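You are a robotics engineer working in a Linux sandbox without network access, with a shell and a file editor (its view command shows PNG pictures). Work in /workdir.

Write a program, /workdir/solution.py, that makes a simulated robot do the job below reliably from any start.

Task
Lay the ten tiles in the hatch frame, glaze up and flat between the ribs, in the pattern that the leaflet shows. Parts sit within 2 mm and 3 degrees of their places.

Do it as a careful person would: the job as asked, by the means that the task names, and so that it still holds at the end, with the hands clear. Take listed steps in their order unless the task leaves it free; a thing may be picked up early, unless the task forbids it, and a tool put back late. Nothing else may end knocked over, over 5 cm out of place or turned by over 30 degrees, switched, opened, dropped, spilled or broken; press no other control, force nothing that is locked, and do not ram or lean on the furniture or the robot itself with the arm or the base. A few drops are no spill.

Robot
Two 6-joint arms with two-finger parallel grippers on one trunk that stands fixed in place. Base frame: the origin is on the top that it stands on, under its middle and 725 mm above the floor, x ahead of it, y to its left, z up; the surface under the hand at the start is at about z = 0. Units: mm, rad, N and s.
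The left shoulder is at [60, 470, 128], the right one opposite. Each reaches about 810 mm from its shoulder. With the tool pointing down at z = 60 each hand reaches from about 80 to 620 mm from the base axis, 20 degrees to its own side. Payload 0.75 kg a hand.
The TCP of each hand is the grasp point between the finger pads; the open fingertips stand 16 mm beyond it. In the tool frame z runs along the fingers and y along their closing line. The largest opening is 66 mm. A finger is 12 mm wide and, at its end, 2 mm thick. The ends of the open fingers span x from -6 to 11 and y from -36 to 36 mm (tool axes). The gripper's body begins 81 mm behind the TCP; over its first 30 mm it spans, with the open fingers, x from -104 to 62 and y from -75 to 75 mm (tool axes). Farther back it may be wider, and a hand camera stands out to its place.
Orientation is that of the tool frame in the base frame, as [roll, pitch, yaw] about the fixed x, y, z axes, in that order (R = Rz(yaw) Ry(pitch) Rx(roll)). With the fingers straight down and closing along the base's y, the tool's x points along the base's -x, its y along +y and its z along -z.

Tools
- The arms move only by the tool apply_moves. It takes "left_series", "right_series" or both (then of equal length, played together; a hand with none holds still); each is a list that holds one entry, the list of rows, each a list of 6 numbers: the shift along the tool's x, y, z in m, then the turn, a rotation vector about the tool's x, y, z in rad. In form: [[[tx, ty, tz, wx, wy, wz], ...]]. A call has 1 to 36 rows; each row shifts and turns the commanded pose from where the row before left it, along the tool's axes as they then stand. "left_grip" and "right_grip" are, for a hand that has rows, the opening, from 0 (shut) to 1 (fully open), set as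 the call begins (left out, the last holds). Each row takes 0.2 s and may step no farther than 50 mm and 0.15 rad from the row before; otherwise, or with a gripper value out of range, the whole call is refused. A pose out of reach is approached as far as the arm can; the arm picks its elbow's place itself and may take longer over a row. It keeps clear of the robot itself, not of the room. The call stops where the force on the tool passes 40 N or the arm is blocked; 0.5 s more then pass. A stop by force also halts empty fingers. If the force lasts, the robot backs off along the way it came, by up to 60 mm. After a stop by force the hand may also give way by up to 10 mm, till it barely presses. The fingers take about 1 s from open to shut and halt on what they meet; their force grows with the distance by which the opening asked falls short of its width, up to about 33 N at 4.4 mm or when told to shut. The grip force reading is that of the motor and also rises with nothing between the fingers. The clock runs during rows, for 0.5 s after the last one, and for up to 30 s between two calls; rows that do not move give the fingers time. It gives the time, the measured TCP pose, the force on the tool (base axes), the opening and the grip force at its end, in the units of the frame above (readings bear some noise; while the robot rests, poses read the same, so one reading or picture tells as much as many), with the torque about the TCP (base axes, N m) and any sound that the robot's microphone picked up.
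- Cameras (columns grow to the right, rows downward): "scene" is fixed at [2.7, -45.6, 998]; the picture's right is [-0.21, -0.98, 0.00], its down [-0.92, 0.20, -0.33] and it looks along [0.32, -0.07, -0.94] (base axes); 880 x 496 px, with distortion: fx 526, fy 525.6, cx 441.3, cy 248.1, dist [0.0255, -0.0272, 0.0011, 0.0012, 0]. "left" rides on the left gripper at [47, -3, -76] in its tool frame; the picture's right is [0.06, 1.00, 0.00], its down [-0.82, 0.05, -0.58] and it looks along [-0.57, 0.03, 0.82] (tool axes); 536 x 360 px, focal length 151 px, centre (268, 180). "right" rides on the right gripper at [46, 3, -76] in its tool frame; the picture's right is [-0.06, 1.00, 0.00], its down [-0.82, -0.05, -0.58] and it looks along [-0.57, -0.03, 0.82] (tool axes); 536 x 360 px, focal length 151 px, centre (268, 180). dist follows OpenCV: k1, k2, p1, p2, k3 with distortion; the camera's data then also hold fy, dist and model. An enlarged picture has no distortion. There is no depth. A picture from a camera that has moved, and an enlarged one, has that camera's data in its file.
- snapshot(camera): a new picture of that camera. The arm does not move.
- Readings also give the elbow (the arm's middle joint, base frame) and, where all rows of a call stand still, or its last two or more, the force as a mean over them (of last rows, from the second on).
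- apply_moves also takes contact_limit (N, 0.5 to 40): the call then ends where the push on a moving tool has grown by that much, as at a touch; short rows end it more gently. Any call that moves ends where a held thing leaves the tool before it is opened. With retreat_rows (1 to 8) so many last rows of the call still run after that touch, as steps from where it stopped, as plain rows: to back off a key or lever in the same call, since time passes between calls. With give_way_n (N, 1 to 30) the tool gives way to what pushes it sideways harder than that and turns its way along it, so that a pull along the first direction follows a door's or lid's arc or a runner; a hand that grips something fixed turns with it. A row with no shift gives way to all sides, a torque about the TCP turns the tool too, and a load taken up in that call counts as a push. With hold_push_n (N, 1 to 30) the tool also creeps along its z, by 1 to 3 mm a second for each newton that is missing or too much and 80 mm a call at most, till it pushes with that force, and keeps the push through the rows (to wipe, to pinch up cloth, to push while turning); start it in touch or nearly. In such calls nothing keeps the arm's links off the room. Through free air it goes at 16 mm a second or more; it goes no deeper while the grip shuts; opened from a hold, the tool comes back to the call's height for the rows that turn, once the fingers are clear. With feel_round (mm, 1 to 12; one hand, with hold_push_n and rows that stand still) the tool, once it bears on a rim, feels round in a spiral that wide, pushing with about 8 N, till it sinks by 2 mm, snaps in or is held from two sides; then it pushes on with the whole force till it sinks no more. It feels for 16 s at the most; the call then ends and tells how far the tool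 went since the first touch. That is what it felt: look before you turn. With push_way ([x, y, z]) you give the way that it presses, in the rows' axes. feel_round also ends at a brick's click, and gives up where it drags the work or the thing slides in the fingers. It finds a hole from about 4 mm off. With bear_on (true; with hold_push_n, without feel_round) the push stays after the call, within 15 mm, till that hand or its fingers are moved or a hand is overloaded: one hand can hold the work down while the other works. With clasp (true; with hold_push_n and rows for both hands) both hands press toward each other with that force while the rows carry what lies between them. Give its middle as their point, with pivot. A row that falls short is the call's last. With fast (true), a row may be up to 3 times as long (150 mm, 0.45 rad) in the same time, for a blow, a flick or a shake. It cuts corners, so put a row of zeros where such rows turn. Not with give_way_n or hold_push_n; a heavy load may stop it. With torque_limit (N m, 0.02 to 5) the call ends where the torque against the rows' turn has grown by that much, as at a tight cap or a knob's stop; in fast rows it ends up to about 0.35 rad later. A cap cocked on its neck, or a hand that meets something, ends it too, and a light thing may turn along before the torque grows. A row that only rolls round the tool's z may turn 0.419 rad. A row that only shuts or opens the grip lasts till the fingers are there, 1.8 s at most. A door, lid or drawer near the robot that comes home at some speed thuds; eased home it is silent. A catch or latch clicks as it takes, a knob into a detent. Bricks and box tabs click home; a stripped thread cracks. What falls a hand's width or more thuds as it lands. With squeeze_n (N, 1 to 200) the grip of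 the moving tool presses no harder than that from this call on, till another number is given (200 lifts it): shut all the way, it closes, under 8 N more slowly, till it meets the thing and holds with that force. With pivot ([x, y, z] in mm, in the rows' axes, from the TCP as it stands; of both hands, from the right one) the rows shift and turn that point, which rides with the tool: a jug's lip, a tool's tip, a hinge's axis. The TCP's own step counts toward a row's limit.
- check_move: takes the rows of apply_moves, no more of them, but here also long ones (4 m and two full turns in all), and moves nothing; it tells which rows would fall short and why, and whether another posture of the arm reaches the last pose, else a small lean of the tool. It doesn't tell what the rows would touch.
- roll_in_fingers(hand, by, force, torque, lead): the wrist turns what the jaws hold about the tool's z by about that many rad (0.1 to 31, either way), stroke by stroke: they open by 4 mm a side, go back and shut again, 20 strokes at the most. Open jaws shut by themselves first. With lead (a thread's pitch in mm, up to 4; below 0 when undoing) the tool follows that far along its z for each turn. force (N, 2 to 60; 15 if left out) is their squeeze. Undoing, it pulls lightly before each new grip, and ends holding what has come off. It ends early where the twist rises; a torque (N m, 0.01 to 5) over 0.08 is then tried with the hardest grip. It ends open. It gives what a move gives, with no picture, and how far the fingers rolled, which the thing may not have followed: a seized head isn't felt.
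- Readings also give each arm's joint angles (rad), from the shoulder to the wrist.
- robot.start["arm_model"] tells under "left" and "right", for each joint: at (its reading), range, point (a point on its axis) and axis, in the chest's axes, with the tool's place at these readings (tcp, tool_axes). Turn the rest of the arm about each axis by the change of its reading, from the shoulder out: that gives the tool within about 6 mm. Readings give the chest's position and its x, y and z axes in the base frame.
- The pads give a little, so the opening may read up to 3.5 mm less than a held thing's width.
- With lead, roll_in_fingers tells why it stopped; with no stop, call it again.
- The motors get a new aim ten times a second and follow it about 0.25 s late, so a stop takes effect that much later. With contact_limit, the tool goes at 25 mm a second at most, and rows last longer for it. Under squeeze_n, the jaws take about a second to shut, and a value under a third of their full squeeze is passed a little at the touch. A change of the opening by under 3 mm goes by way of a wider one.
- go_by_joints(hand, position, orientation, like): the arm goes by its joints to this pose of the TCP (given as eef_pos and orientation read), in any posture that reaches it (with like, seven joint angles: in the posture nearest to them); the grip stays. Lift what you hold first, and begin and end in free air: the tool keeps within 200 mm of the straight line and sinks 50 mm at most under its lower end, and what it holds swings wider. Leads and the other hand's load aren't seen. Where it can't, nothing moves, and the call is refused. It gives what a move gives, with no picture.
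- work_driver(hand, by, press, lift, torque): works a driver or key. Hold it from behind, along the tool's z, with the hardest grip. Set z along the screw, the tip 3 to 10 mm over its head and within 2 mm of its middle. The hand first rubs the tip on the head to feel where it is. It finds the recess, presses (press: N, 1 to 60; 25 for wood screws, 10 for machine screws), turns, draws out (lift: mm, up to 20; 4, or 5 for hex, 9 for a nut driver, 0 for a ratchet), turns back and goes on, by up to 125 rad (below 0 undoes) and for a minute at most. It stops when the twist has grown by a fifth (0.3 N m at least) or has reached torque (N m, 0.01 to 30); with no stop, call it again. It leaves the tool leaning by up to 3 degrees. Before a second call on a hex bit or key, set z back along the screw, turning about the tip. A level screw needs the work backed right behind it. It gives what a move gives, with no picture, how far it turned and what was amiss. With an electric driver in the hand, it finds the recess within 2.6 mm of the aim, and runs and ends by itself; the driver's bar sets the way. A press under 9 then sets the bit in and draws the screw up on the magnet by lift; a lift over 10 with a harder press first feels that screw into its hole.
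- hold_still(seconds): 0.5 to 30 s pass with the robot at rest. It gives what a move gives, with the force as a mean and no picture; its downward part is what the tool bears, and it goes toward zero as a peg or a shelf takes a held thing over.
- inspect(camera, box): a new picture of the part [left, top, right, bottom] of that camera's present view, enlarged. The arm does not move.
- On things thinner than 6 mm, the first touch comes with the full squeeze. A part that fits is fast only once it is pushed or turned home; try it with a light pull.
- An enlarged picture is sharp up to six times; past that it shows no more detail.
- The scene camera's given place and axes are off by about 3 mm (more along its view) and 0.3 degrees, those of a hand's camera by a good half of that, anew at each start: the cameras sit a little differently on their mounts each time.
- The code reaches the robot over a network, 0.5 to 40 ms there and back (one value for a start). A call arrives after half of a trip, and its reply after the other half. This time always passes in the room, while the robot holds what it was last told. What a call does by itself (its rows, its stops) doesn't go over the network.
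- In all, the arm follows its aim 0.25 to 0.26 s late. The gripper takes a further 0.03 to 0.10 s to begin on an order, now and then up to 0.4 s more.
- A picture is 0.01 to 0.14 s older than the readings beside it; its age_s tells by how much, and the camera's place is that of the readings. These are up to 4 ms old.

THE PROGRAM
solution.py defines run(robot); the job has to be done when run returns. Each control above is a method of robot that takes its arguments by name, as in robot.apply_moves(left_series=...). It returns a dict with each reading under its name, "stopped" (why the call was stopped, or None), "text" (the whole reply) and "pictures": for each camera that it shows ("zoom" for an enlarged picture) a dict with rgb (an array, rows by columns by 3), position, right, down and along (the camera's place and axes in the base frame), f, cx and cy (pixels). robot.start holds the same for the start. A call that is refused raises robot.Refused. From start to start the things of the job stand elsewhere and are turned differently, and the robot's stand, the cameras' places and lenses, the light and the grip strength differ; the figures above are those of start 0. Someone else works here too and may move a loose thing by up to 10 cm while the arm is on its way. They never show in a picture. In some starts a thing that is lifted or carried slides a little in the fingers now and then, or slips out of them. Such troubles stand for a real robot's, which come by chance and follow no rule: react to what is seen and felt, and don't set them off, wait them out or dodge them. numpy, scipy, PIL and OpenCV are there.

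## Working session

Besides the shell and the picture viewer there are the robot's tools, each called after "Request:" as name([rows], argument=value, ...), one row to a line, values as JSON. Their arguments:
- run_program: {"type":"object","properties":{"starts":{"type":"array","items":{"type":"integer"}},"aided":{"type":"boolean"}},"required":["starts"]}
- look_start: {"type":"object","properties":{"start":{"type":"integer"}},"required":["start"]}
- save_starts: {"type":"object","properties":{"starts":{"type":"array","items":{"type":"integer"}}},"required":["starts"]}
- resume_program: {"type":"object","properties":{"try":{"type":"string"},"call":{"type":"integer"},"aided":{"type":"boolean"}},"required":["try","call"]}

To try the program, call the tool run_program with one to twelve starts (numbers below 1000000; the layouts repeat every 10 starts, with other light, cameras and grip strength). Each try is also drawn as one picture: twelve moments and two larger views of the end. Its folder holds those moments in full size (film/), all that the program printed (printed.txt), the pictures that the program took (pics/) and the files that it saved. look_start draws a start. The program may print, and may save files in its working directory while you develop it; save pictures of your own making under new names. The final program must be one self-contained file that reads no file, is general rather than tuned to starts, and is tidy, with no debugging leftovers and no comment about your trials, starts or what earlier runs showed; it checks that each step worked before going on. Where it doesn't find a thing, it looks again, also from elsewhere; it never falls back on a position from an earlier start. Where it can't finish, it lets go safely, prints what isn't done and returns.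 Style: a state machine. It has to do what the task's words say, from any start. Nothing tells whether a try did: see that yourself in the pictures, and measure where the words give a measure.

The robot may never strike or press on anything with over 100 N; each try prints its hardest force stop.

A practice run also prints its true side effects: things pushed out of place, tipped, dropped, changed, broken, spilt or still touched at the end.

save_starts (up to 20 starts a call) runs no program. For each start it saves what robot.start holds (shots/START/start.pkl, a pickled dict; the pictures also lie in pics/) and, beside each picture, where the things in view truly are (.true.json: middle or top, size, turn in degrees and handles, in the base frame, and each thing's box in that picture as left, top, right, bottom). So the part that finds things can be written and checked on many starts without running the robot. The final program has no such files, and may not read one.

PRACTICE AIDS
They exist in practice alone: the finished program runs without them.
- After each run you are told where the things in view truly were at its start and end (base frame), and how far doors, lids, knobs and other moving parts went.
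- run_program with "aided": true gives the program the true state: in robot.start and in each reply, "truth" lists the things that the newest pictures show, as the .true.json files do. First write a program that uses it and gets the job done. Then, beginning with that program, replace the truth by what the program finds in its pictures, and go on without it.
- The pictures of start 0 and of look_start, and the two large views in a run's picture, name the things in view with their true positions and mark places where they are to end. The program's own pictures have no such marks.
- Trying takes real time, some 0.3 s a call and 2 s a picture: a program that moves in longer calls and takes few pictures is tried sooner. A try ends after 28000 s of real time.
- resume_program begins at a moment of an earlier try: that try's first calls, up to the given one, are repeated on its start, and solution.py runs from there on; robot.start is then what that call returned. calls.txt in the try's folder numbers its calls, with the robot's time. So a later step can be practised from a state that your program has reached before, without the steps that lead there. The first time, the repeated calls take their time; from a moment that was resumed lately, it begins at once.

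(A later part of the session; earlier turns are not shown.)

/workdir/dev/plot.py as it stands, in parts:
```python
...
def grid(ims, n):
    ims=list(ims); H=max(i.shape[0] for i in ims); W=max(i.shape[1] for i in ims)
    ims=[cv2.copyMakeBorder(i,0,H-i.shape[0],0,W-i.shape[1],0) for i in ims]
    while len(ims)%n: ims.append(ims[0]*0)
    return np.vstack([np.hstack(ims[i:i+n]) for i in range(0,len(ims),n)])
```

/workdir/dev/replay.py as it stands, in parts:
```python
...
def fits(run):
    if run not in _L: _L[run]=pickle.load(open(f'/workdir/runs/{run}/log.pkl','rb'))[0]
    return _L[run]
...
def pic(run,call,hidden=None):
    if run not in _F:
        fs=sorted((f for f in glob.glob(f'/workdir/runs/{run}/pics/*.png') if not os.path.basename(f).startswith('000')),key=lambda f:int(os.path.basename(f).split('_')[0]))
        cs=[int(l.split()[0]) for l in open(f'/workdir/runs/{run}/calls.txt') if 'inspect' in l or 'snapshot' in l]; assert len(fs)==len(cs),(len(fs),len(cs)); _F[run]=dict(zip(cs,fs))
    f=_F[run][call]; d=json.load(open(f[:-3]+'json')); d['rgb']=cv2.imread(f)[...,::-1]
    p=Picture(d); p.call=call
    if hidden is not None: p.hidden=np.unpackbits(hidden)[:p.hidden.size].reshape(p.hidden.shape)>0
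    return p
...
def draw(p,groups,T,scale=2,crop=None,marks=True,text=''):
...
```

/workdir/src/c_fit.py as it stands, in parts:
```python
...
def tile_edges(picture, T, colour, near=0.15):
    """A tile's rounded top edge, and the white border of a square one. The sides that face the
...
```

```bash
cd /workdir; cat src/f_job.py
```

```text
# ---------------------------------------------------------------- the state machine

ATTEMPTS = 12  # picks and searches for one slot
MENDS = 4  # rubs on a tile that doesn't lie flat, before it is taken out again
HALTS = 40
TRACKED = spread_of(0.7, 0.5, 0.003, 0.004)  # doubt in a pose that was measured a moment ago
SEATED = spread_of(0.35, 0.05, 0.001, 0.008)  # of a tile that lies between its ribs
# Of a tile in the fingers, in the hand's axes: as it was gripped, and after it has slid.
GRIPPED = np.diag([0.5, 0.3, 0.4, 0.006, 0.012, 0.008]) ** 2
SLID = np.diag([5, 0.4, 2.5, 0.01, 0.15, 0.01]) ** 2


def offset(colour, place, goal):
    """How far a tile's corners are from where they should be: sideways, lowest and highest."""
    points = corners(np.array(SIZES[colour]) / 2)
    shifts = carry(inverse(goal) @ place, points) - points
    return np.abs(shifts[:, :2]).max(), shifts[:, 2].min(), shifts[:, 2].max()


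def between_fingers(picture, colour):
    """The picture for a tile between the fingers: its edge shows against them, unless it is black."""
    picture = copy(picture)
    picture.hidden = picture.hidden & (colour == "black")
    return picture


class Job:
    """Each state is a method that does one step, checks it and returns the next state."""

    def __init__(self, robot):
        self.robot, self.world = robot, World()
        self.arms = [Arm(robot, "left"), Arm(robot, "right")]
        self.arm, self.parked, self.calibrated = self.arms[0], set(), set()
        self.attempts, self.halts, self.mends = dict.fromkeys(SLOTS, 0), 0, 0
        self.doubtful = set()  # filled slots whose tiles were not seen to lie flat
        self.reviewed = False
        self.slot = self.tile = self.tile_spread = self.grip = self.direct = None
        self.goal = self.landed = None  # in the frame: where the tile should lie, and where it does
        self.held = self.gripped = None  # the held tile's pose in the hand's axes: now, and at first

    def run(self):
        state = self.survey
        while state is not None:
            try:
                state = state()
            except (Halted, self.robot.Refused) as reason:
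                print(f"{state.__name__} was interrupted: {reason}")
                self.halts += 1
                state = self.recover if self.halts < HALTS else self.finish if self.halts < HALTS + 3 else None
        missing = [f"{slot.colour} at ({slot.x}, {slot.y})" for slot in SLOTS
                   if slot not in self.world.laid or slot in self.doubtful]
        print("Not done: no tile is seated for " + ", ".join(missing) if missing else "All ten tiles are laid.")

    def try_again(self):
        self.attempts[self.slot] += 1
        return self.attempts[self.slot] < ATTEMPTS

    # ---- arms

    def other(self):
        return self.arms[1 - self.arms.index(self.arm)]

    def park(self, arm):
        if arm not in self.parked:
            height = 220 if self.held is None or arm is not self.arm else TRAVEL
            arm.travel(flat(300, 1.1 * arm.shoulder[1, 3], np.pi, height))
            self.parked.add(arm)

    def take_turn(self, arm):
        self.arm = arm
        self.park(self.other())
        self.parked.discard(arm)

    def vantage(self, point, height, swings=(0.5, -0.5, 1.0, -1.0)):
        """A pose from which the hand's camera looks down at a point."""
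        yaw = np.arctan2(*(point[:2, 3] - self.arm.shoulder[:2, 3])[::-1])
        views = [self.arm.within_reach(flat(*point[:2, 3], yaw + swing, height) @ pose((-35, 0, 0)))
                 for swing in swings]
        return min(views, key=lambda view: strain(self.arm, view))

    def slant_views(self, place):
        """Two poses from which the camera looks across a tile from opposite corners."""
        pairs = []
        for yaw in np.arange(0.5, 4) * QUARTER + yaw_of(place):
            wanted = [flat(*place[:2, 3], yaw, TRAVEL) @ pose((-28, side, 0)) for side in (-55, 55)]
            views = [self.arm.within_reach(view) for view in wanted]
            cost = sum(strain(self.arm, view) + apart(view, wish) / 2 for view, wish in zip(views, wanted))
            pairs.append((cost + abs(wrapped(yaw - yaw_of(self.arm.hand()))), views))
        return min(pairs, key=lambda pair: pair[0])[1]

    def put_down(self, place):
        """Lowers the tile till the table holds it up, and lets go."""
        arm = self.arm
        arm.go(raised(place, 8) @ inverse(self.held), 70)
        for height in (-3, -6, -9, -12):
            target = raised(place, height) @ inverse(self.held)
            arm.go(target, 20, touching=True)
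            if arm.error(target)[2] < -3.5:
                break
        self.held = None
        arm.grip(self.grip.width + 14)
        arm.rise(TRAVEL)

    # ---- looking

    def scene_plan(self):
        picture = Picture(self.robot.snapshot(camera="scene")["pictures"]["scene"])
        return Plan(picture, picture.place)

    def plan_round(self, picture, place):
        x, y, z = place[:3, 3]
        return Plan(picture, self.arm.camera(), (x - 200, x + 200, y - 200, y + 200), 1.5, z + THICK)

    def search(self, found):
        """Looks over the table with the hands' cameras, till found(plan) is true."""
        for x, y in ((380, 450), (400, 170), (220, 130), (220, -130), (400, -170), (380, -450)):
            self.take_turn(self.arms[y < 0] if self.held is None else self.arm)
            self.arm.travel(self.vantage(flat(x, y, 0), 170 if self.held is None else 70))
            self.arm.find_fingers()
            if found(Plan(self.arm.look(None), self.arm.camera())):
                return

    def sight_frame(self, picture, doubt):
        """Measures the frame where it is known within `doubt`, and learns the arm's errors from it."""
        arm, world = self.arm, self.world
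        start, laid = inverse(arm.camera()) @ world.frame, world.laid_tiles()
        spread = arm.calibration.doubt(arm.q, world.frame) + doubt
        fit = fit_frame(picture, start, spread, laid)
        for seed in range(3):
            if sound(fit, 0.87, 40):
                break
            swept = sweep_frame(picture, start, spread, seed)
            fit = max(fit, fit_frame(picture, swept, spread_of(4, 3, 0.02, 0.02), laid), key=merit)
        if not sound(fit, 0.72, 30):
            return False
        arm.calibration.learn(arm.q, arm.mount @ fit.pose, level(world.frame), fit.spread + doubt)
        world.frame = arm.camera() @ fit.pose
        return True

    def track_frame(self, picture, way=0.0):
        """Measures the frame again after the hand has gone a short way."""
        arm, world = self.arm, self.world
        start, spread = inverse(arm.camera()) @ world.frame, TRACKED * (1 + way / 60) ** 2
        fit = fit_frame(picture, start, spread, world.laid_tiles(), (9, 4, 3))
        if not sound(fit, 0.7, 18):
            return self.sight_frame(picture, spread_of(3, 0.1, 0.001, 0.02))
        world.frame = arm.camera() @ fit.pose
        return True

    def track_held(self, picture):
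        """Measures how the tile sits in the fingers, and hides it from the rest of the picture."""
        arm, colour = self.arm, self.tile.colour
        if abs(arm.gap - self.grip.width) > 5:
            return False
        start, axes = inverse(arm.mount) @ self.gripped, np.kron(np.eye(2), self.gripped[:3, :3])
        firm, slid = (fit_tile(between_fingers(picture, colour), colour, start, axes.T @ spread @ axes, reaches)
                      for spread, reaches in ((GRIPPED, (5, 3)), (SLID, (16, 4, 3))))
        has_slid = merit(slid) > merit(firm) - 1 and surprise(slid.pose, start, axes.T @ GRIPPED @ axes + slid.spread) > 14
        fit = slid if has_slid else firm
        if not sound(fit, 0.5, 7):
            return False
        self.held = arm.mount @ fit.pose
        self.gripped = self.held if has_slid else self.gripped
        picture.hidden |= cover(picture, [(colour, fit.pose)], 1.0)
        return True

    def find_tile(self):
        """The wanted tile's fit in a new picture, and whether it lies flat on the table."""
        arm, world, (colour, expected) = self.arm, self.world, self.tile
        picture = arm.look()
        plan, options = self.plan_round(picture, expected), []
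        guesses = sorted(plan.guesses(colour, world.others(self.tile)), key=lambda guess: apart(guess, expected))
        for place in guesses[:2] + [expected]:
            place = max(alike(colour, place), key=lambda option: option[:3, 0] @ expected[:3, 0])
            doubt = arm.calibration.doubt(arm.q, place) + spread_of(4, 0.1, 0.001, 0.08)
            ray = arm.camera()[:3, 3] - carry(place, (0, 0, THICK))
            for height in (0, 5, 12, 19):
                start = inverse(arm.camera()) @ pose(ray * (height - place[2, 3]) / ray[2]) @ level(place, place[2, 3])
                fit = fit_tile(picture, colour, start, doubt + spread_of(2, 4, 0.15, 0) * (height > 0), (16, 6, 3))
                seen = arm.camera() @ fit.pose
                if not sound(fit, 0.62, 14) or plan.share(colour, seen) < 0.25 or world.is_laid(Tile(colour, seen)):
                    continue
                on_table = height == 0 and world.room(level(seen)[:3, 3], self.tile) > 5
                if on_table and sound(fit, 0.9, 20):
                    return fit, True
                options.append((merit(fit) + on_table * (2 + 0.08 * fit.seen), fit, on_table))
        return max(options, key=lambda option: option[0])[1:] if options else (None, False)

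    def track_tile(self):
        arm, (colour, place) = self.arm, self.tile
        fit = fit_tile(between_fingers(arm.look(), colour), colour, inverse(arm.camera()) @ place,
                       self.tile_spread + spread_of(1.5, 0.5, 0.004, 0.015))
        if sound(fit, 0.5, 9):
            self.update_tile(arm.camera() @ fit.pose, fit.spread)
        return sound(fit, 0.5, 9)

    def update_tile(self, place, spread=None):
        self.world.forget(self.tile)
        self.tile, self.tile_spread = Tile(self.tile.colour, place), spread
        self.world.loose.append(self.tile)

    # ---- states

    def survey(self):
        """Both hands stand back for the scene camera; what it misses, the hands look for."""
        world = self.world
        for arm in sorted(self.arms, key=lambda arm: apart(arm.hand(), arm.shoulder)):
            arm.find_fingers()
            self.park(arm)
        plans, before = [self.scene_plan()], world.frame
        world.frame, world.loose = plans[0].frame(), []
        world.notice(plans[0], 1.0, trusted=True)

        def found(plan):
            plans.append(plan)
            world.frame = plan.frame() if world.frame is None else world.frame
            world.notice(plan, 1.7, trusted=False)
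            return world.complete()

        if not world.complete():
            self.search(found)
        world.frame = before if world.frame is None else world.frame
        if world.frame is None:
            return self.finish
        for colour, plan in product(SIZES, plans):
            if sum(tile.colour == colour for tile in world.loose) < world.lacking(colour):
                world.loose += world.guess(plan, colour)[:1]
        return self.measure

    def measure(self):
        """Each hand takes a close look at the frame once, which shows how its readings are off."""
        for arm in sorted(self.arms, key=lambda arm: -apart(arm.shoulder, self.world.frame)):
            if arm not in self.calibrated:
                self.take_turn(arm)
                arm.travel(self.vantage(self.world.frame, 110))
                self.sight_frame(arm.look(), spread_of(6, 0.1, 0.001, 0.025))
                self.calibrated.add(arm)
        return self.choose

    def choose(self):
        """Takes the next slot in the leaflet's order, and picks arm, tile and grip for it."""
        waiting = [slot for slot in SLOTS if slot not in self.world.laid and self.attempts[slot] < ATTEMPTS]
        if not waiting:
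            return self.review
        self.slot, self.goal = waiting[0], None
        self.attempts[self.slot] += 1
        best = self.world.best_pick(self.arms, self.slot)
        if best is None:
            self.attempts[self.slot] += 3
            return self.survey
        arm, self.tile, self.grip, self.direct = best
        self.take_turn(arm)
        return self.approach

    def approach(self):
        """Hovers by the tile and finds it with the hand's camera."""
        arm, (colour, expected) = self.arm, self.tile
        behind = 8 if SIZES[colour][0] > OPEN else 22
        arm.travel(level(expected @ self.grip.hand, TRAVEL + expected[2, 3]) @ pose((-behind, 0, 0)), OPEN)
        arm.find_fingers()
        fit, on_table = self.find_tile()
        if fit is None:
            self.world.misleading.append(self.tile)
            return self.seek_tile
        seen = arm.camera() @ fit.pose
        moved = apart(seen, expected) > 30 or abs(wrapped(yaw_of(seen) - yaw_of(expected))) > 0.25
        if on_table:
            doubt = spread_of(60, 0.1, 0.001, 0.5) if moved else spread_of(9, 0.1, 0.001, 0.05)
            arm.calibration.learn(arm.q, arm.mount @ fit.pose, level(seen if moved else expected), fit.spread + doubt)
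        self.update_tile(arm.camera() @ fit.pose, fit.spread)
        moved |= abs(self.tile.place[2, 3] - expected[2, 3]) > 6
        return self.choose if moved or np.isinf(self.world.pick_cost(arm, self.tile, self.grip)) else self.grasp

    def seek_tile(self):
        """The tile was moved or has fallen: looks round from higher up."""
        arm, world, (colour, place) = self.arm, self.world, self.tile
        world.forget(self.tile)
        for swings in ((0.5, -0.5), (2.1, -2.1)):
            arm.travel(self.vantage(place, 150, swings), OPEN)
            found = world.guess(self.plan_round(arm.look(None), level(place, 4)), colour)
            if found:
                world.loose.append(found[0])
                return self.choose
        return self.survey

    def grasp(self):
        """Lowers the open fingers round the tile, shuts them and lifts it."""
        arm, grip, world = self.arm, self.grip, self.world
        opening = grip.width + 2 * np.clip(world.finger_room(self.tile, grip) - 4, 2.5, 7.5)
        slack = min(1.5, (opening - grip.width) / 5)

        def target(height):
            return arm.leaning(raised(self.tile.place @ grip.hand, height))

        def lower(height, leeway):
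            arm.go(target(height), 70 if height else 30, opening)
            for _ in range(4):
                if not self.track_tile():
                    return False
                if arm.is_at(target(height), slack, leeway, 0.025, 0.02):
                    return True
                arm.settle(target(height), 0.8 * slack, 0.8 * leeway, 0.02, 0.015, tries=4)
            return arm.is_at(target(height), 2 * slack, 2 * leeway, 0.05, 0.05)

        if lower(14, 2.5) and lower(0, 0.7):
            arm.grip(0)
            if abs(arm.gap - grip.width) < 5:
                held = inverse(arm.hand()) @ self.tile.place
                squared = turn(np.cross(held[:3, :3] @ grip.hand[:3, 1], (0, 1, 0))) @ held[:3, :3]
                self.held = self.gripped = pose(held[:3, 3] * (1, 0, 1), squared)
                world.forget(self.tile)
                arm.rise(TRAVEL + self.tile.place[2, 3] / 2)
                return self.carry_over if self.direct else self.set_down
            arm.grip(opening)
        world.failed_grips.append((arm, target(0)))
        arm.rise(TRAVEL)
        return self.choose

    def held_grip(self):
        return Grip(inverse(self.held), self.grip.width)

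    def set_down(self):
        """Sets the tile on the table where the other arm can take it."""
        arm, world, colour = self.arm, self.world, self.tile.colour
        self.parked.discard(arm)
        places = (world.free_place(arm, taker, colour, self.held_grip()) for taker in (self.other(), arm))
        place = next((place for place in places if place is not None), level(self.tile.place))
        arm.travel(raised(place, 10) @ inverse(self.held))
        self.track_held(arm.look())
        if abs(arm.gap - self.grip.width) > 5:
            return self.recover
        self.put_down(place)
        self.update_tile(place)
        return self.choose

    def carry_over(self):
        """Brings the tile over its slot and finds the frame from there."""
        arm = self.arm
        self.parked.discard(arm)
        cost, goal = self.world.best_goal(arm, self.slot, self.held_grip())
        if np.isinf(cost):
            return self.set_down
        self.goal = goal
        arm.travel(raised(self.world.frame @ goal, 40) @ inverse(self.held))
        picture = arm.look()
        if not self.track_held(picture):
            return self.recover
        return self.lay if self.sight_frame(picture, spread_of(4, 0.1, 0.001, 0.02)) else self.seek_frame

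    def seek_frame(self):
        """The frame is not under the hand: steps aside and looks for it."""
        world = self.world

        def found(plan):
            frame = plan.frame()
            world.frame = world.frame if frame is None else frame
            return frame is not None

        if not self.try_again():
            return self.set_down
        self.park(self.arm)
        if not found(self.scene_plan()):
            self.search(found)
        return self.carry_over

    def lay(self):
        """Lowers the tile in stages, squaring it to the slot in each, and lets go just over the ribs."""
        arm, world, colour = self.arm, self.world, self.tile.colour
        hand, lowest = self.goal @ inverse(self.held), RIDGE - FLOOR + 0.6
        if world.beside_tiles(world.frame @ hand, self.grip.width):
            lowest = max(lowest, FLOOR + THICK + 1.0 - fingertips(hand, self.grip.width)[:, 2].min())

        def target(height):
            return world.frame @ raised(self.goal, height) @ inverse(self.held)

        for height, sideways, leeway in ((15, 1.4, 2.0), (lowest, 0.6, 1.2)):
            arm.go(target(height), 60 if height > 12 else 25)
            for _ in range(9):
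                picture = arm.look()
                if not self.track_held(picture):
                    return self.recover
                if not self.track_frame(picture):
                    arm.rise(TRAVEL)
                    return self.seek_frame
                off, low, high = offset(colour, inverse(world.frame) @ arm.hand() @ self.held, self.goal)
                if high < 2.4 or off < sideways and (low + high) / 2 < height + leeway:
                    break
                arm.settle(target(height), 0.65 * sideways, leeway, tries=5)
            else:
                if off > 2 * sideways:
                    arm.rise(TRAVEL)
                    return self.carry_over if self.try_again() else self.set_down
        self.held, self.mends = None, 0
        world.laid[self.slot] = self.goal
        self.doubtful.add(self.slot)
        arm.grip(self.grip.width + 7)
        return self.check

    def check(self):
        """Looks from two sides whether the tile has come to lie flat between its ribs."""
        arm, world, colour = self.arm, self.world, self.slot.colour
        arm.rise(TRAVEL - 5)
        place, spread, sights = self.goal, spread_of(2, 2, 0.1, 0.04), 0
        for view in self.slant_views(world.frame @ self.goal):
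            way = apart(view, arm.hand())
            arm.go(view, 120, OPEN)
            picture = arm.look()
            rest = copy(picture)
            rest.hidden = rest.hidden | cover(rest, [(colour, inverse(arm.camera()) @ world.frame @ place)], 2.5)
            if self.track_frame(rest, way):
                frame = inverse(arm.camera()) @ world.frame
                fit = fit_tile(picture, colour, frame @ place, spread + spread_of(0.15, 0.15, 0.002, 0.002))
                if sound(fit, 0.6, 10):
                    place, spread, sights = inverse(frame) @ fit.pose, fit.spread, sights + 1
        self.landed = place
        if sights == 2 and surprise(place, self.goal, spread + SEATED) < 12:
            error = twist_of(inverse(self.goal) @ place)
            world.laid[self.slot] = self.goal @ twist(SEATED @ np.linalg.solve(spread + SEATED, error))
            self.doubtful.discard(self.slot)
        elif self.mends < MENDS:
            return self.mend
        world.notice(self.scene_plan(), 1.0, trusted=True)
        return self.choose

    def mend(self):
        """Presses on a tile that rides on a rib and rubs it toward its place, till it drops in."""
        arm, frame = self.arm, self.world.frame
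        self.mends += 1
        top = frame @ self.landed @ pose((0, 0, THICK))
        hand = min((arm.leaning(flat(*top[:2, 3], yaw_of(arm.hand()) + k * QUARTER / 2, top[2, 3])) for k in range(-3, 4)),
                   key=lambda hand: strain(arm, raised(hand, 10)) + abs(wrapped(yaw_of(hand) - yaw_of(arm.hand()))))
        arm.go(arm.within_reach(raised(hand, 20)), 120, 0)
        arm.go(raised(hand, 5), 40)
        arm.settle(raised(hand, 5), 2.0, 2.0, 0.05, 0.2, tries=3)
        back = (frame @ self.goal - frame @ self.landed)[:2, 3]
        angles = np.arctan2(back[1], back[0]) + np.arange(17) * np.pi / 4
        sizes = np.linspace(1, 0.3, len(angles)) * (4 + 2 * self.mends)
        arm.rub(raised(hand, -5), [*(back + sizes[:, None] * np.c_[np.cos(angles), np.sin(angles)]), back])
        arm.go(raised(hand, 12), 60, touching=True)
        return self.check

    def recover(self):
        """After a stop or a lost tile: goes on with what the fingers still hold, else looks for it."""
        arm, was_held = self.arm, self.held
        self.parked.clear()
        arm.play([arm.command] * 6)
        if was_held is not None and abs(arm.gap - self.grip.width) < 5:
            arm.rise(TRAVEL)
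            return self.carry_over if self.direct and self.try_again() and self.track_held(arm.look()) else self.set_down
        self.held = None
        if was_held is not None:
            self.update_tile(level(arm.hand() @ was_held))
        arm.rise(TRAVEL)
        arm.grip(OPEN)
        return self.survey if was_held is None else self.seek_tile

    def review(self):
        return self.finish

    def finish(self):
        for arm in self.arms:
            self.park(arm)
        return None


def run(robot):
    Job(robot).run()
```

```bash
cd /workdir; cat dev/foot.py dev/exp_off.py dev/build.sh dev/story.py dev/replay.py dev/data.py; ls runs
```

```text
# ======== development logging
import pickle,time,traceback
np.set_printoptions(precision=1, suppress=True, linewidth=200)
FITS=[]; DRIVES=[]; NOW={'call':0,'clock':0,'truth':None,'job':None,'state':''}; OUT=open('log.txt','w'); DEG=np.r_[1,1,1,57.3,57.3,57.3]
def say(*a): print('%4d %5.0f'%(NOW['call'],NOW['clock']),*a,file=OUT,flush=True)
class Proxy:
    def __init__(s,r): s.r=r; s.start=r.start; s.Refused=r.Refused
    def __getattr__(s,n):
        f=getattr(s.r,n)
        def g(**k):
            NOW['call']+=1; r=f(**k); NOW['clock']=r.get('clock',NOW['clock'])
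            for h in('left','right'): NOW['force_'+h]=r.get(h+'_force',NOW.get('force_'+h))
            if r.get('truth'): NOW['truth']=r['truth']
            for p in r.get('pictures',{}).values(): p['call']=NOW['call']
            if r.get('stopped'): say('  STOPPED',r['stopped'])
            for l in r.get('text','').split('\n'):
                if 'sound' in l or 'heard' in l or 'short' in l: say('  TEXT',l[:300])
            return r
        return g
_pi=Picture.__init__
def pi(s,d): _pi(s,d); s.call=d.get('call',0)
Picture.__init__=pi
def wrapfit(name):
    f=globals()[name]
    def g(picture,*a):
        r=f(picture,*a); start=a[1] if name=='fit_tile' else a[0] if name=='fit_frame' else inverse(a[0])
        FITS.append(dict(name=name,call=picture.call,state=NOW['state'],hidden=np.packbits(picture.hidden),args=[[tuple(t) for t in x] if isinstance(x,list) else x for x in a],fit=tuple(r),slot=SLOTS.index(NOW['job'].slot) if NOW['job'].slot else -1,mount=NOW['job'].arm.mount,camera=NOW['job'].arm.camera(),truth=NOW['truth'],q=NOW['job'].arm.q,arm=NOW['job'].arm.name))
        say('   ',name[4:],'%d/%d'%(r.agree,r.seen),'moved',twist_of(inverse(start)@r.pose)*DEG); return r
    globals()[name]=g
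for n in ('fit_tile','fit_frame','fit_fingers'): wrapfit(n)
_offset=offset
def offset(c,p,g):
    r=_offset(c,p,g); say('   offset %.2f %.1f %.1f'%r,twist_of(inverse(g)@p)*DEG); return r
_surprise=surprise
def surprise(T,E,S):
    r=_surprise(T,E,S)
    if NOW['state']=='check' or r>10: say('   surprise %.1f'%r,twist_of(inverse(E)@T)*DEG,'sd',np.sqrt(np.diag(S))*DEG)
    return r
def true_tile(job):
    if not NOW['truth']: return ''
    T=NOW['truth']; T=T['things'] if isinstance(T,dict) else T
    F=[t for t in T if 'frame' in t['name']]; tiles=[t for t in T if 'tile' in t['name']]
    if not F or not tiles: return ''
    F=flat(*F[0]['centre'][:2],np.radians(F[0]['yaw']))@pose((0,-8.5,0))
    if F[:3,0]@job.world.frame[:3,0]<0: F=F@pose((0,8.5,0))@flat(0,0,np.pi)@pose((0,-8.5,0))
    G=F@slot_pose(job.slot); t=min(tiles,key=lambda t:apart(pose(t['centre']),G))
    return 'TRUE %s tilt %s z %s at %s'%(job.slot.colour,t['tilt'],t['foot_top_z'],carry(inverse(G),t['centre'])[:2])
_drive=Arm.drive
def drive(self,q,*a,**k):
    q0=self.q.copy(); tr=self.friction.state.copy(); _drive(self,q,*a,**k); DRIVES.append((NOW['call'],NOW['state'],self.name,q0,q,self.q.copy(),tr))
    A,B,C=(self.chain.forward(x)[0] for x in (q,self.q,q0)); say('      drive',self.name[0],A[:3,3]-C[:3,3],'miss',B[:3,3]-A[:3,3],'at',self.hand()[:3,3],'gap',self.gap)
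Arm.drive=drive
_rub=Arm.rub
def rub(self,target,strokes):
    _rub(self,target,strokes); say('      rubbed: hand-target',-self.error(target)[:3],'force',NOW.get('force_'+self.name))
Arm.rub=rub
def wrapstate(n):
    f=getattr(Job,n)
    def g(self):
        NOW['job']=self; NOW['state']=n; extra=''
        if n=='approach': extra='%s %s %s r=%.0f direct=%s width %s grip %s'%(self.slot,self.arm.name,self.tile.place[:3,3],apart(self.tile.place,self.arm.shoulder),self.direct,self.grip.width,twist_of(self.grip.hand)*DEG)
        if n in('carry_over','set_down','lay'): extra='hand in tile %s gap %.1f'%(twist_of(inverse(self.held))*DEG,self.arm.gap)
        if n in('measure',): extra='loose %d frame %s'%(len(self.world.loose),twist_of(self.world.frame)*DEG)
        say(n.upper(),extra); r=f(self)
        if n=='check': say('  ',true_tile(self),'mends',self.mends,'->',r.__name__)
        return r
    g.__name__=n; setattr(Job,n,g)
for n in 'seek_tile survey measure choose approach grasp set_down carry_over seek_frame lay check recover review finish mend'.split():
    if hasattr(Job,n): wrapstate(n)
def run(robot):
    t0=time.time()
    try: Job(Proxy(robot)).run()
    except Exception: say(traceback.format_exc()); print(traceback.format_exc()[-600:])
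    finally: pickle.dump((FITS,DRIVES),open('log.pkl','wb')); say('real %.0f cpu %.0f'%(time.time()-t0,time.process_time()))
RNG=np.random.default_rng(5)
_lay=Job.lay
def lay(self):
    g=self.goal
    if RNG.random()<.65:
        a=RNG.uniform(0,2*np.pi); d=RNG.uniform(1.3,2.4)*np.array([np.cos(a),np.sin(a)]); self.goal=g@flat(*d,0); say('   BIAS',d)
    r=_lay(self); self.goal=g
    if self.slot in self.world.laid: self.world.laid[self.slot]=g
    return r
lay.__name__='lay'; Job.lay=lay
#!/bin/bash
# build.sh [footer ...]
cd /workdir; cat src/[a-y]_*.py "$@" > solution.py; python3 -m py_compile solution.py && python3 -m pyflakes solution.py 2>/dev/null; wc -l solution.py
import sys,re
# story.py run...: one short token per state, one line per slot
for run in sys.argv[1:]:
    L=open(f'/workdir/runs/{run}/log.txt').read().split('\n'); print('==',run,end=''); slot=None; sur='-'; out=''; looks=0
    for l in L:
        m=re.match(r' *(\d+) +(\d+) +(.*)',l)
        if not m:
            if l.strip(): print('\n',l[:200],end='')
            continue
        c,t,x=m.groups(); w=x.split()[0] if x.split() else ''
        if w=='APPROACH':
            s=re.search(r"colour='(\w+)', x=(-?\d+), y=(-?\d+), yaw=[\d.]+\) (\w)",x)
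            if s.groups()[:3]!=slot: slot=s.groups()[:3]; print('\n%s %ss %s(%s,%s):'%(c,t,*slot),end='')
            print(' A%s%s'%(s[4],re.search(r'width (\d+)',x)[1] if slot[0] in('red','black') else ''),end='')
        elif w=='surprise': sur=x.split()[1].split('.')[0]
        elif w=='CHECK':
            sur='-'
            if looks: print('(%d)'%looks,end=''); looks=0
        elif w=='offset': looks+=1
        elif w=='TRUE':
            m=re.search(r'tilt (\d+) z \[(-?\d+).0, (\d+)',x); print(' [%s %s]'%(sur,'ok' if m.groups()==('0','8','18') else 'RIDE%s/%s'%(m[1],m[3])),end='')
        elif w=='STOPPED': print(' STOP@%s:%s'%(c,'slip' if 'left the tool' in x else re.search(r'\d+ N',x)[0] if ' N' in x else x[20:70]),end='')
        elif w in('SET_DOWN','CARRY_OVER','LAY','SEEK_TILE','SEEK_FRAME','SURVEY','RECOVER','MEND','GRASP','REVIEW','BIAS'):
            if looks: print('(%d)'%looks,end=''); looks=0
            print(' '+{'SET_DOWN':'down','CARRY_OVER':'c','LAY':'lay','GRASP':'g','MEND':'rub','BIAS':'*'}.get(w,w.lower()+'@'+c),end='')
        elif w=='real': print('\n',c,t,x)
from data import *; from plot import *
S=load(); globals().update({k:v for k,v in S.__dict__.items() if not k.startswith('__')})
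np.set_printoptions(precision=1, suppress=True, linewidth=200); DEG=np.r_[1,1,1,57.3,57.3,57.3]
_L={}
def fits(run):
    if run not in _L: _L[run]=pickle.load(open(f'/workdir/runs/{run}/log.pkl','rb'))[0]
    return _L[run]
_F={}
def pic(run,call,hidden=None):
    if run not in _F:
        fs=sorted((f for f in glob.glob(f'/workdir/runs/{run}/pics/*.png') if not os.path.basename(f).startswith('000')),key=lambda f:int(os.path.basename(f).split('_')[0]))
        cs=[int(l.split()[0]) for l in open(f'/workdir/runs/{run}/calls.txt') if 'inspect' in l or 'snapshot' in l]; assert len(fs)==len(cs),(len(fs),len(cs)); _F[run]=dict(zip(cs,fs))
    f=_F[run][call]; d=json.load(open(f[:-3]+'json')); d['rgb']=cv2.imread(f)[...,::-1]
    p=Picture(d); p.call=call
    if hidden is not None: p.hidden=np.unpackbits(hidden)[:p.hidden.size].reshape(p.hidden.shape)>0
    return p
def groups_of(p,e,T):
    if e['name']=='fit_tile':
        return tile_edges(p,T,e['args'][0])
    return frame_edges(p,T,e['args'][2] if len(e['args'])>2 else [])
def draw(p,groups,T,scale=2,crop=None,marks=True,text=''):
    im=cv2.resize(p.rgb[...,::-1].astype(np.uint8),None,fx=scale,fy=scale,interpolation=cv2.INTER_CUBIC); U=[]
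    for c in cv2.findContours(cv2.resize(p.hidden.astype(np.uint8),None,fx=scale,fy=scale,interpolation=0),cv2.RETR_LIST,cv2.CHAIN_APPROX_SIMPLE)[0]: cv2.polylines(im,[c],True,(200,200,0))
    for g in groups:
        g=thinned(p,T,g)
        if not len(g.points): continue
        J,i,off,st,seen=cross_edges(p,T,g,3); u=(p.project(T,g.points)+.5)*scale-.5; U.append(u[seen])
        for k in np.nonzero(seen)[0] if marks else ():
            ok=(np.abs(off[i==k])<1.2).any(); cv2.circle(im,tuple(int(round(v*16)) for v in u[k]),18,(0,255,0) if ok else (0,0,255),-1,cv2.LINE_AA,4)
    if crop and U and len(np.vstack(U)):
        U=np.vstack(U); c=(U.min(0)+U.max(0))/2; w,h=crop; x=int(np.clip(c[0]-w/2,0,im.shape[1]-w)); y=int(np.clip(c[1]-h/2,0,im.shape[0]-h)); im=im[y:y+h,x:x+w].copy()
    cv2.putText(im,text,(3,13),0,.45,(255,0,255)); return im
def view(cases,name='fit_tile',scale=2,crop=(380,330),n=4,which=0,marks=True):
    ims=[]
    for run,call in cases:
        e=[e for e in fits(run) if e['call']==call and e['name']==name][which]; p=pic(run,call,e['hidden']); T=e['fit'][0]
        ims.append(draw(p,groups_of(p,e,T),T,scale,crop,marks,f"{run[-7:]} {call} {e['state']} {e['fit'][3]}/{e['fit'][2]}"))
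    cv2.imwrite('/workdir/v/a.png',grid(ims,n))
import cv2,json,pickle,glob,numpy as np,sys,os,types
def load(parts=None):
    m=types.ModuleType('sol')
    for f in sorted(glob.glob('/workdir/src/[a-y]_*.py')):
        exec(compile(open(f).read(),f,'exec'),m.__dict__)
    return m
def truth(s):
    T={}
    for f in glob.glob(f'/workdir/shots/{s%10}/pics/*.true.json')+glob.glob(f'/workdir/shots/{s%10+10}/pics/*.true.json'):
        for t in json.load(open(f))['things']: T[t['name'],tuple(np.round(np.array(t['centre'])/10))]=t
    return list(T.values())
def start(s): return pickle.load(open(f'/workdir/shots/{s}/start.pkl','rb'))
def log(run): return pickle.load(open(f'/workdir/runs/{run}/log.pkl','rb'))
def show(S,pic,groups_or_pts,T,im=None,col=(0,0,255),gamma=1):
    if im is None: im=(255*(pic.rgb[...,::-1]/255.)**gamma).astype(np.uint8).copy()
    for u in pic.project(T,groups_or_pts):
        if np.abs(u).max()<3000: cv2.circle(im,tuple(int(round(v*16)) for v in u),14,col,-1,cv2.LINE_AA,4)
    return im
def toolpose(S,r,h): return S.pose(r[h+'_eef_pos'],S.Rotation.from_euler('xyz',r[h+'_orientation']).as_matrix())
002_start8
003_start0
004_start7
005_start7
006_start7
007_start12
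007_start23
007_start36
007_start4
008_start12
008_start23
008_start4
009_start2
009_start7
010_start10
010_start11
010_start14
010_start16
```

```bash
cd /workdir/dev; python3 story.py 010_start10 010_start11 010_start14 010_start16; cat t_tile.py t_frame.py; cat plot.py | head -40
```

```text
== 010_start10 survey@0
23 84s yellow(26,0): Al g down Ar g c lay(4) [15 ok] rub [15 ok] rub [19 ok] rub [13 ok] rub [20 ok]
111 216s blue(-26,0): Ar g c lay STOP@161:slip(5) recover@161 seek_tile@164 Ar g c STOP@198:slip recover@198 seek_tile@200 Ar Ar g c * lay(5) [3 ok]
238 378s black(-26,65): Ar49 g c * lay(3) [- ok] rub [- ok] rub [- ok] rub [- ok] rub [- ok]
301 473s red(-26,39): Ar49 g c * lay(6) [95 RIDE4/21] rub [5 ok]
354 545s red(39,-52): Al49 g down Ar23 g c * lay(3) [- RIDE13/29] rub STOP@399:49 N recover@399 survey@402
405 631s black(13,-52): Al23 g down Ar49 g c lay(3) [- ok] rub [- ok] rub [- ok] rub [- ok] rub STOP@481:46 N recover@481 survey@484
487 761s teal(52,52): Ar g c lay(3) [24 ok] rub [18 ok] rub [19 ok] rub [24 ok] rub [20 ok]
549 860s teal(-52,-52): Al g down Ar g c * lay(5) [- RIDE2/22] rub [- ok] rub [- ok] rub [- ok] rub [- ok]
643 1004s cream(-78,26): Ar g c * lay(4) [9 ok]
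671 1037s cream(78,-26): Ar g c lay(4) [8 ok] review@703
 704 1092 real 1743 cpu 73
== 010_start11 survey@0
11 35s yellow(26,0): Al g down Ar g c lay(4) [12 ok] rub [15 ok] rub [15 ok] rub [10 ok]
93 152s blue(-26,0): Ar g c lay(3) [4 ok]
117 182s black(-26,65): Ar49 g c * lay(10) c * lay STOP@203:40 N(4) recover@203 c * lay(12) c * lay(11) c lay(4) [- RIDE9/21] rub [- ok] rub [- ok] rub [- ok] rub [- ok]
398 510s red(-26,39): Ar49 g c lay(3) [5 ok]
425 546s red(39,-52): Al49 g down Ar23 g c * lay(3) [56 RIDE3/21] rub [2 ok]
485 638s black(13,-52): Al49 g down Ar49 g c * lay(2) [- ok] rub [- ok] rub [- ok] rub [- ok] rub [- ok]
563 762s teal(52,52): Ar g c lay(3) [16 ok] rub [27 ok] rub [31 ok] rub [33 ok] rub [36 ok]
624 861s teal(-52,-52): Al g c * lay(4) [11 ok]
661 928s cream(-78,26): Ar g c * lay(3) [- ok] rub [- ok] rub [- ok] rub [- ok] rub [- ok]
730 1035s cream(78,-26): Ar g c * lay(3) [- RIDE4/21] rub [6 ok] review@781
 782 1111 real 1909 cpu 84
== 010_start14 survey@0
10 27s yellow(26,0): Al g c lay(2) [5 ok]
34 64s blue(-26,0): Ar g down Al g c lay(3) [9 ok]
82 139s black(-26,65): Ar49 g down Al23 g c * lay(10) [- ok] rub [28 ok] rub [44 ok] rub [- ok] rub [31 ok]
199 304s red(-26,39): Al49 g c * lay(2) [23 ok] rub [22 ok] rub [21 ok] rub [29 ok] rub [20 ok]
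260 418s red(39,-52): Ar23 g down Al23 g c * lay(5) [45 RIDE3/21] rub [7 ok]
329 526s black(13,-52): Al23 Al23 g Al23 Al23 g c * lay(6) [- RIDE13/29] rub [- RIDE14/30] rub [- RIDE16/31] rub [- RIDE21/36] rub [- ok]
426 664s teal(52,52): Al g c seek_frame@442 c seek_frame@446 c seek_frame@450 c seek_frame@454 c seek_frame@458 c seek_frame@462 c seek_frame@466 c seek_frame@470 c seek_frame@474 c seek_frame@478 c seek_frame@482 down
488 855s teal(-52,-52): Al g c seek_frame@498 c lay(2) seek_frame@510 c lay seek_frame@517 c * lay(1) seek_frame@526 c * lay seek_frame@533 c lay seek_frame@540 c seek_frame@544 c * lay seek_frame@551 c seek_frame@555 c * lay(2) [42 RIDE2/22] rub [53 ok] rub [57 ok] rub [60 ok] rub [62 ok]
606 1109s cream(-78,26): Al g c seek_frame@616 c * lay(4) [- RIDE4/21] rub [- ok] rub [- ok] rub [20 ok] rub [- ok]
675 1232s cream(78,-26): Ar g c * lay(2) [- ok] rub [- ok] rub [- ok] rub [- ok] rub [- ok] review@734
 735 1353 real 2332 cpu 157
== 010_start16 survey@0
10 28s yellow(26,0): Al g c lay(5) [5 ok]
46 77s blue(-26,0): Ar g down Al g c lay(3) [8 ok]
91 141s black(-26,65): Al23 g c * lay(5) [- ok] rub [- ok] rub [- ok] rub [- ok] rub [- ok]
168 252s red(-26,39): Al49 g c * lay(3) [6 ok]
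194 292s red(39,-52): Ar23 g c * lay(3) [7 ok]
228 334s black(13,-52): Ar49 g c * lay STOP@258:40 N(4) recover@258 c lay(4) [- ok] rub [- ok] rub [- ok] rub [- ok] rub [- ok]
315 471s teal(52,52): Ar g c lay seek_frame@331 c * lay seek_frame@338 c seek_frame@342 c * lay(1) seek_frame@351 c seek_frame@355 c lay seek_frame@362 c * lay seek_frame@369 c * lay seek_frame@376 c * lay seek_frame@383 c * lay seek_frame@390 c * lay seek_frame@397 down
405 750s teal(-52,-52): Al g c * lay(3) [44 ok] rub [30 ok] rub [76 ok] rub [32 ok] rub [39 ok]
471 853s cream(-78,26): Al g c lay(1) seek_frame@492 c seek_frame@496 c * lay seek_frame@503 c seek_frame@507 c seek_frame@511 c * lay(4) [403 RIDE2/22] rub [188 RIDE1/20] rub [21 ok] rub [26 ok] rub [16 ok]
573 1042s cream(78,-26): Ar g c seek_frame@585 c seek_frame@589 c seek_frame@593 c seek_frame@597 c seek_frame@601 c seek_frame@605 c seek_frame@609 c seek_frame@613 c seek_frame@617 c seek_frame@621 c seek_frame@625 down review@631
 632 1255 real 2260 cpu 166
from replay import *; import time
runs=sys.argv[1:] or ['009_start2','009_start7']; R=[]; t0=time.time()
for run in runs:
    seen=set()
    for e in fits(run):
        if e['name']!='fit_tile' or e['call'] in seen: continue
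        seen.add(e['call']); c,start_,spread=e['args'][:3]; p=pic(run,e['call'],e['hidden'])
        if e['state']!='approach' and e['state']!='check' and c!='black': p.hidden[:]=False
        f=fit_tile(p,c,start_,spread); R.append((run,e['call'],e['state'],c,f,p.hidden.any(),e))
print(len(R),'%.0fs'%(time.time()-t0))
pickle.dump([(r[0],r[1],r[2],r[3],tuple(r[4]),r[5]) for r in R],open('../v/tiles.pkl','wb'))
for c in SIZES:
    for st in(('approach',),('grasp',),('set_down','carry_over','recover'),('lay',),('check',)):
        x=np.array([r[4].agree/max(r[4].seen,1) for r in R if r[3]==c and r[2] in st]); n=[r[4].seen for r in R if r[3]==c and r[2] in st]
        if len(x): print(c,st[0],len(x),'seen %.0f'%np.median(n),'share',np.percentile(100*x,[0,10,50]))
R.sort(key=lambda r:r[4].agree/max(r[4].seen,1)); ims=[]; last=[]
for run,call,state,c,f,m,e in R:
    if any(r==run and abs(k-call)<25 for r,k in last): continue
    last.append((run,call)); p=pic(run,call,e['hidden'] if m else None)
    ims.append(draw(p,tile_edges(p,f.pose,c),f.pose,2,(380,330),True,f'{run[-7:]} {call} {state} {f.agree:.0f}/{f.seen:.0f}'))
    if len(ims)==12: break
cv2.imwrite('../v/a.png',grid(ims,4))
from replay import *; import time
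runs=sys.argv[1:] or ['009_start2','009_start7']; R=[]; t0=time.time(); res={}
for run in runs:
    last={}
    for e in fits(run):
        if e['name']=='fit_frame': last[e['call']]=e
    for call,e in last.items():
        st,spread,laid=e['args'][:3]; p=pic(run,call,e['hidden'])
        laid=[(c,min((slot_pose(s)@flat(0,0,k*np.pi/2) for s in SLOTS if s.colour==c for k in range(4)),key=lambda G:np.abs(G-T).sum())) for c,T in laid]
        f=fit_frame(p,e['fit'][0],spread_of(4,4,.025,.02),laid); T=f.pose
        R.append((run,call,e['state'],f,laid,e))
        d=twist_of(inverse(e['fit'][0])@T)*DEG
        eye=inverse(T)[:3,3]
        for gi,g in enumerate(frame_edges(p,T,laid)[:3]):
            g=thinned(p,T,g)
            if not len(g.points): continue
            J,i,off,stn,seen=cross_edges(p,T,g,4)
            sl=((g.points-eye)*g.sides).sum(1)/(eye[2]-g.points[:,2]); sc=np.abs((J[:,:3]*g.sides).sum(1))
            for k in np.nonzero(seen)[0]:
                m=i==k
                b=np.argmax(stn[m]*np.exp(-.5*(off[m]/3)**2)) if m.any() else None
                res.setdefault(gi,[]).append((sl[k],off[m][b]/sc[k] if m.any() else np.nan,stn[m][b] if m.any() else 0,sc[k]))
print(len(R),'%.0fs'%(time.time()-t0))
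for st in('measure','carry_over','lay','check'):
    x=np.array([r[3].agree/max(r[3].seen,1) for r in R if r[2]==st]); n=[r[3].seen for r in R if r[2]==st]
    if len(x): print(st,len(x),'seen',np.percentile(n,[0,50]),'share',np.percentile(100*x,[0,10,50]),'sd',np.round(np.median([np.sqrt(np.diag(r[3].spread))*DEG for r in R if r[2]==st],0),2))
np.set_printoptions(precision=2)
for gi,v in res.items():
    v=np.array(v); print('group',gi)
    for lo,hi in zip([-2,-.6,-.4,-.2,0,.2,.4,.6,.9],[-.6,-.4,-.2,0,.2,.4,.6,.9,3]):
        m=(v[:,0]>=lo)&(v[:,0]<hi)
        if m.sum()>10: print('  slant %.1f..%.1f n=%d found %.2f off(mm) %s strength %.2f'%(lo,hi,m.sum(),np.isfinite(v[m,1]).mean(),np.nanpercentile(v[m,1],[10,25,50,75,90]),np.median(v[m,2])))
R.sort(key=lambda r:r[3].agree/max(r[3].seen,1)); ims=[]; last=[]
for run,call,state,f,laid,e in R:
    if any(r==run and abs(k-call)<25 for r,k in last): continue
    last.append((run,call)); p=pic(run,call,e['hidden'])
    ims.append(cv2.resize(draw(p,frame_edges(p,f.pose,laid),f.pose,2,None,True,f'{run[-7:]} {call} {state} {f.agree:.0f}/{f.seen:.0f}'),None,fx=.75,fy=.75,interpolation=cv2.INTER_AREA))
    if len(ims)==4: break
cv2.imwrite('../v/a.png',grid(ims,2))
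import numpy as np, cv2
COL=[(200,0,0),(0,0,220),(0,150,0),(0,140,200),(150,0,150),(0,0,0),(150,150,0)]
def panel(series, w=900, h=160, lim=None, title='', xs=None, lines=True):
    im=np.full((h,w,3),255,np.uint8)
    al=np.concatenate([np.asarray(s,float) for s in series]); al=al[np.isfinite(al)]
    lo,hi=lim if lim else (al.min(),al.max()); hi=max(hi,lo+1e-9)
    n=max(len(s) for s in series)
    for t in np.linspace(lo,hi,5):
        y=int(h-8-(t-lo)/(hi-lo)*(h-16)); cv2.line(im,(60,y),(w,y),(225,225,225)); cv2.putText(im,'%.3g'%t,(0,y+4),0,.38,(0,0,0))
    for k,s in enumerate(series):
        x=np.arange(len(s))/max(n-1,1) if xs is None else (np.asarray(xs[k])-min(map(np.min,xs)))/(max(map(np.max,xs))-min(map(np.min,xs)))
        pts=[(int(65+a*(w-75)),int(np.clip(h-8-(v-lo)/(hi-lo)*(h-16),-5,h+5))) for a,v in zip(x,s) if np.isfinite(v)]
        for p in pts: cv2.circle(im,p,2,COL[k%7],-1)
        if lines and pts: cv2.polylines(im,[np.array(pts)],False,COL[k%7],1,cv2.LINE_AA)
    cv2.putText(im,title,(70,14),0,.45,(0,0,0)); im[-1]=0
    return im
def grid(ims, n):
    ims=list(ims); H=max(i.shape[0] for i in ims); W=max(i.shape[1] for i in ims)
    ims=[cv2.copyMakeBorder(i,0,H-i.shape[0],0,W-i.shape[1],0) for i in ims]
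    while len(ims)%n: ims.append(ims[0]*0)
    return np.vstack([np.hstack(ims[i:i+n]) for i in range(0,len(ims),n)])
```

View /workdir/start0/pics/000_scene.png

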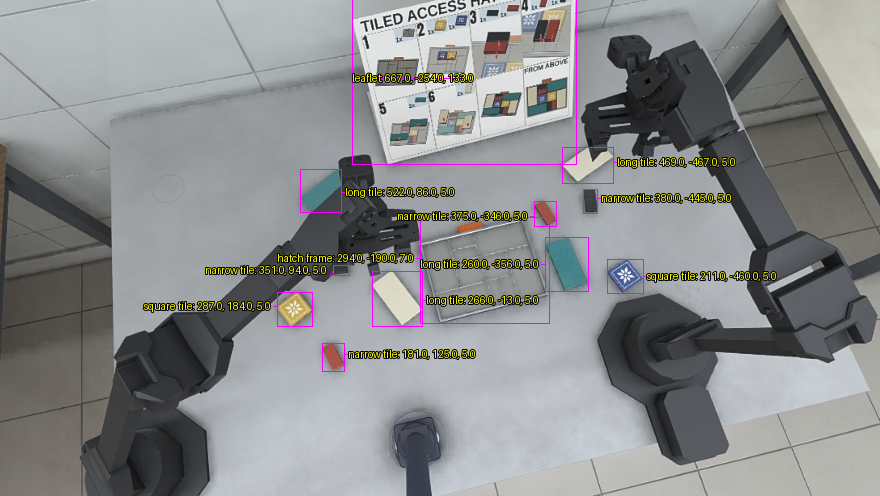

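```bash
cd /workdir/dev; cat > t.py <<'E'
from replay import *
ims=[]
for run in ['010_start10','010_start11','010_start14','010_start16']:
    es=[e for e in fits(run) if e['name']=='fit_tile' and e['args'][0]=='black' and e['state']=='check']
    print(run,[(e['call'],'%d/%d'%(e['fit'][3],e['fit'][2])) for e in es])
    for e in [es[2],es[3],es[-2],es[-1]]:
        p=pic(run,e['call'],e['hidden']); T=e['args'][1]
        ims.append(draw(p,tile_edges(p,T,'black'),T,3,(400,300),True,f"{run[-7:]} {e['call']} {e['fit'][3]:.0f}/{e['fit'][2]:.0f}"))
cv2.imwrite('../v/a.png',grid(ims,4))
E
python3 t.py
```

```text
010_start10 [(261, '34/34'), (263, '0/28'), (270, '34/34'), (272, '0/27'), (279, '34/34'), (281, '0/27'), (289, '33/34'), (291, '0/28'), (298, '28/29'), (300, '11/27'), (449, '20/26'), (451, '6/36'), (458, '19/28'), (460, '9/32'), (467, '24/26'), (469, '6/36'), (476, '21/26'), (478, '18/38')]
010_start11 [(355, '33/36'), (357, '8/29'), (363, '29/30'), (365, '5/30'), (374, '36/36'), (376, '0/31'), (384, '37/37'), (386, '0/30'), (394, '35/36'), (396, '6/29'), (523, '25/27'), (525, '18/40'), (532, '26/28'), (534, '15/40'), (542, '26/28'), (544, '18/41'), (551, '25/27'), (553, '22/41'), (560, '25/27'), (562, '20/41')]
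010_start14 [(160, '22/38'), (162, '23/25'), (169, '22/36'), (171, '19/25'), (178, '24/37'), (180, '20/25'), (187, '21/36'), (189, '24/26'), (196, '22/36'), (198, '18/25'), (385, '10/27'), (387, '21/34'), (394, '11/27'), (396, '23/34'), (404, '13/27'), (406, '23/33'), (414, '18/27'), (416, '15/35'), (423, '20/27'), (425, '18/36')]
010_start16 [(127, '16/37'), (129, '27/28'), (137, '13/38'), (139, '24/28'), (146, '14/38'), (148, '25/27'), (156, '15/36'), (158, '26/28'), (165, '16/37'), (167, '26/27'), (278, '10/26'), (280, '28/37'), (286, '9/27'), (288, '35/38'), (294, '12/28'), (296, '35/38'), (302, '10/27'), (304, '36/40'), (311, '12/28'), (313, '28/37')]
```

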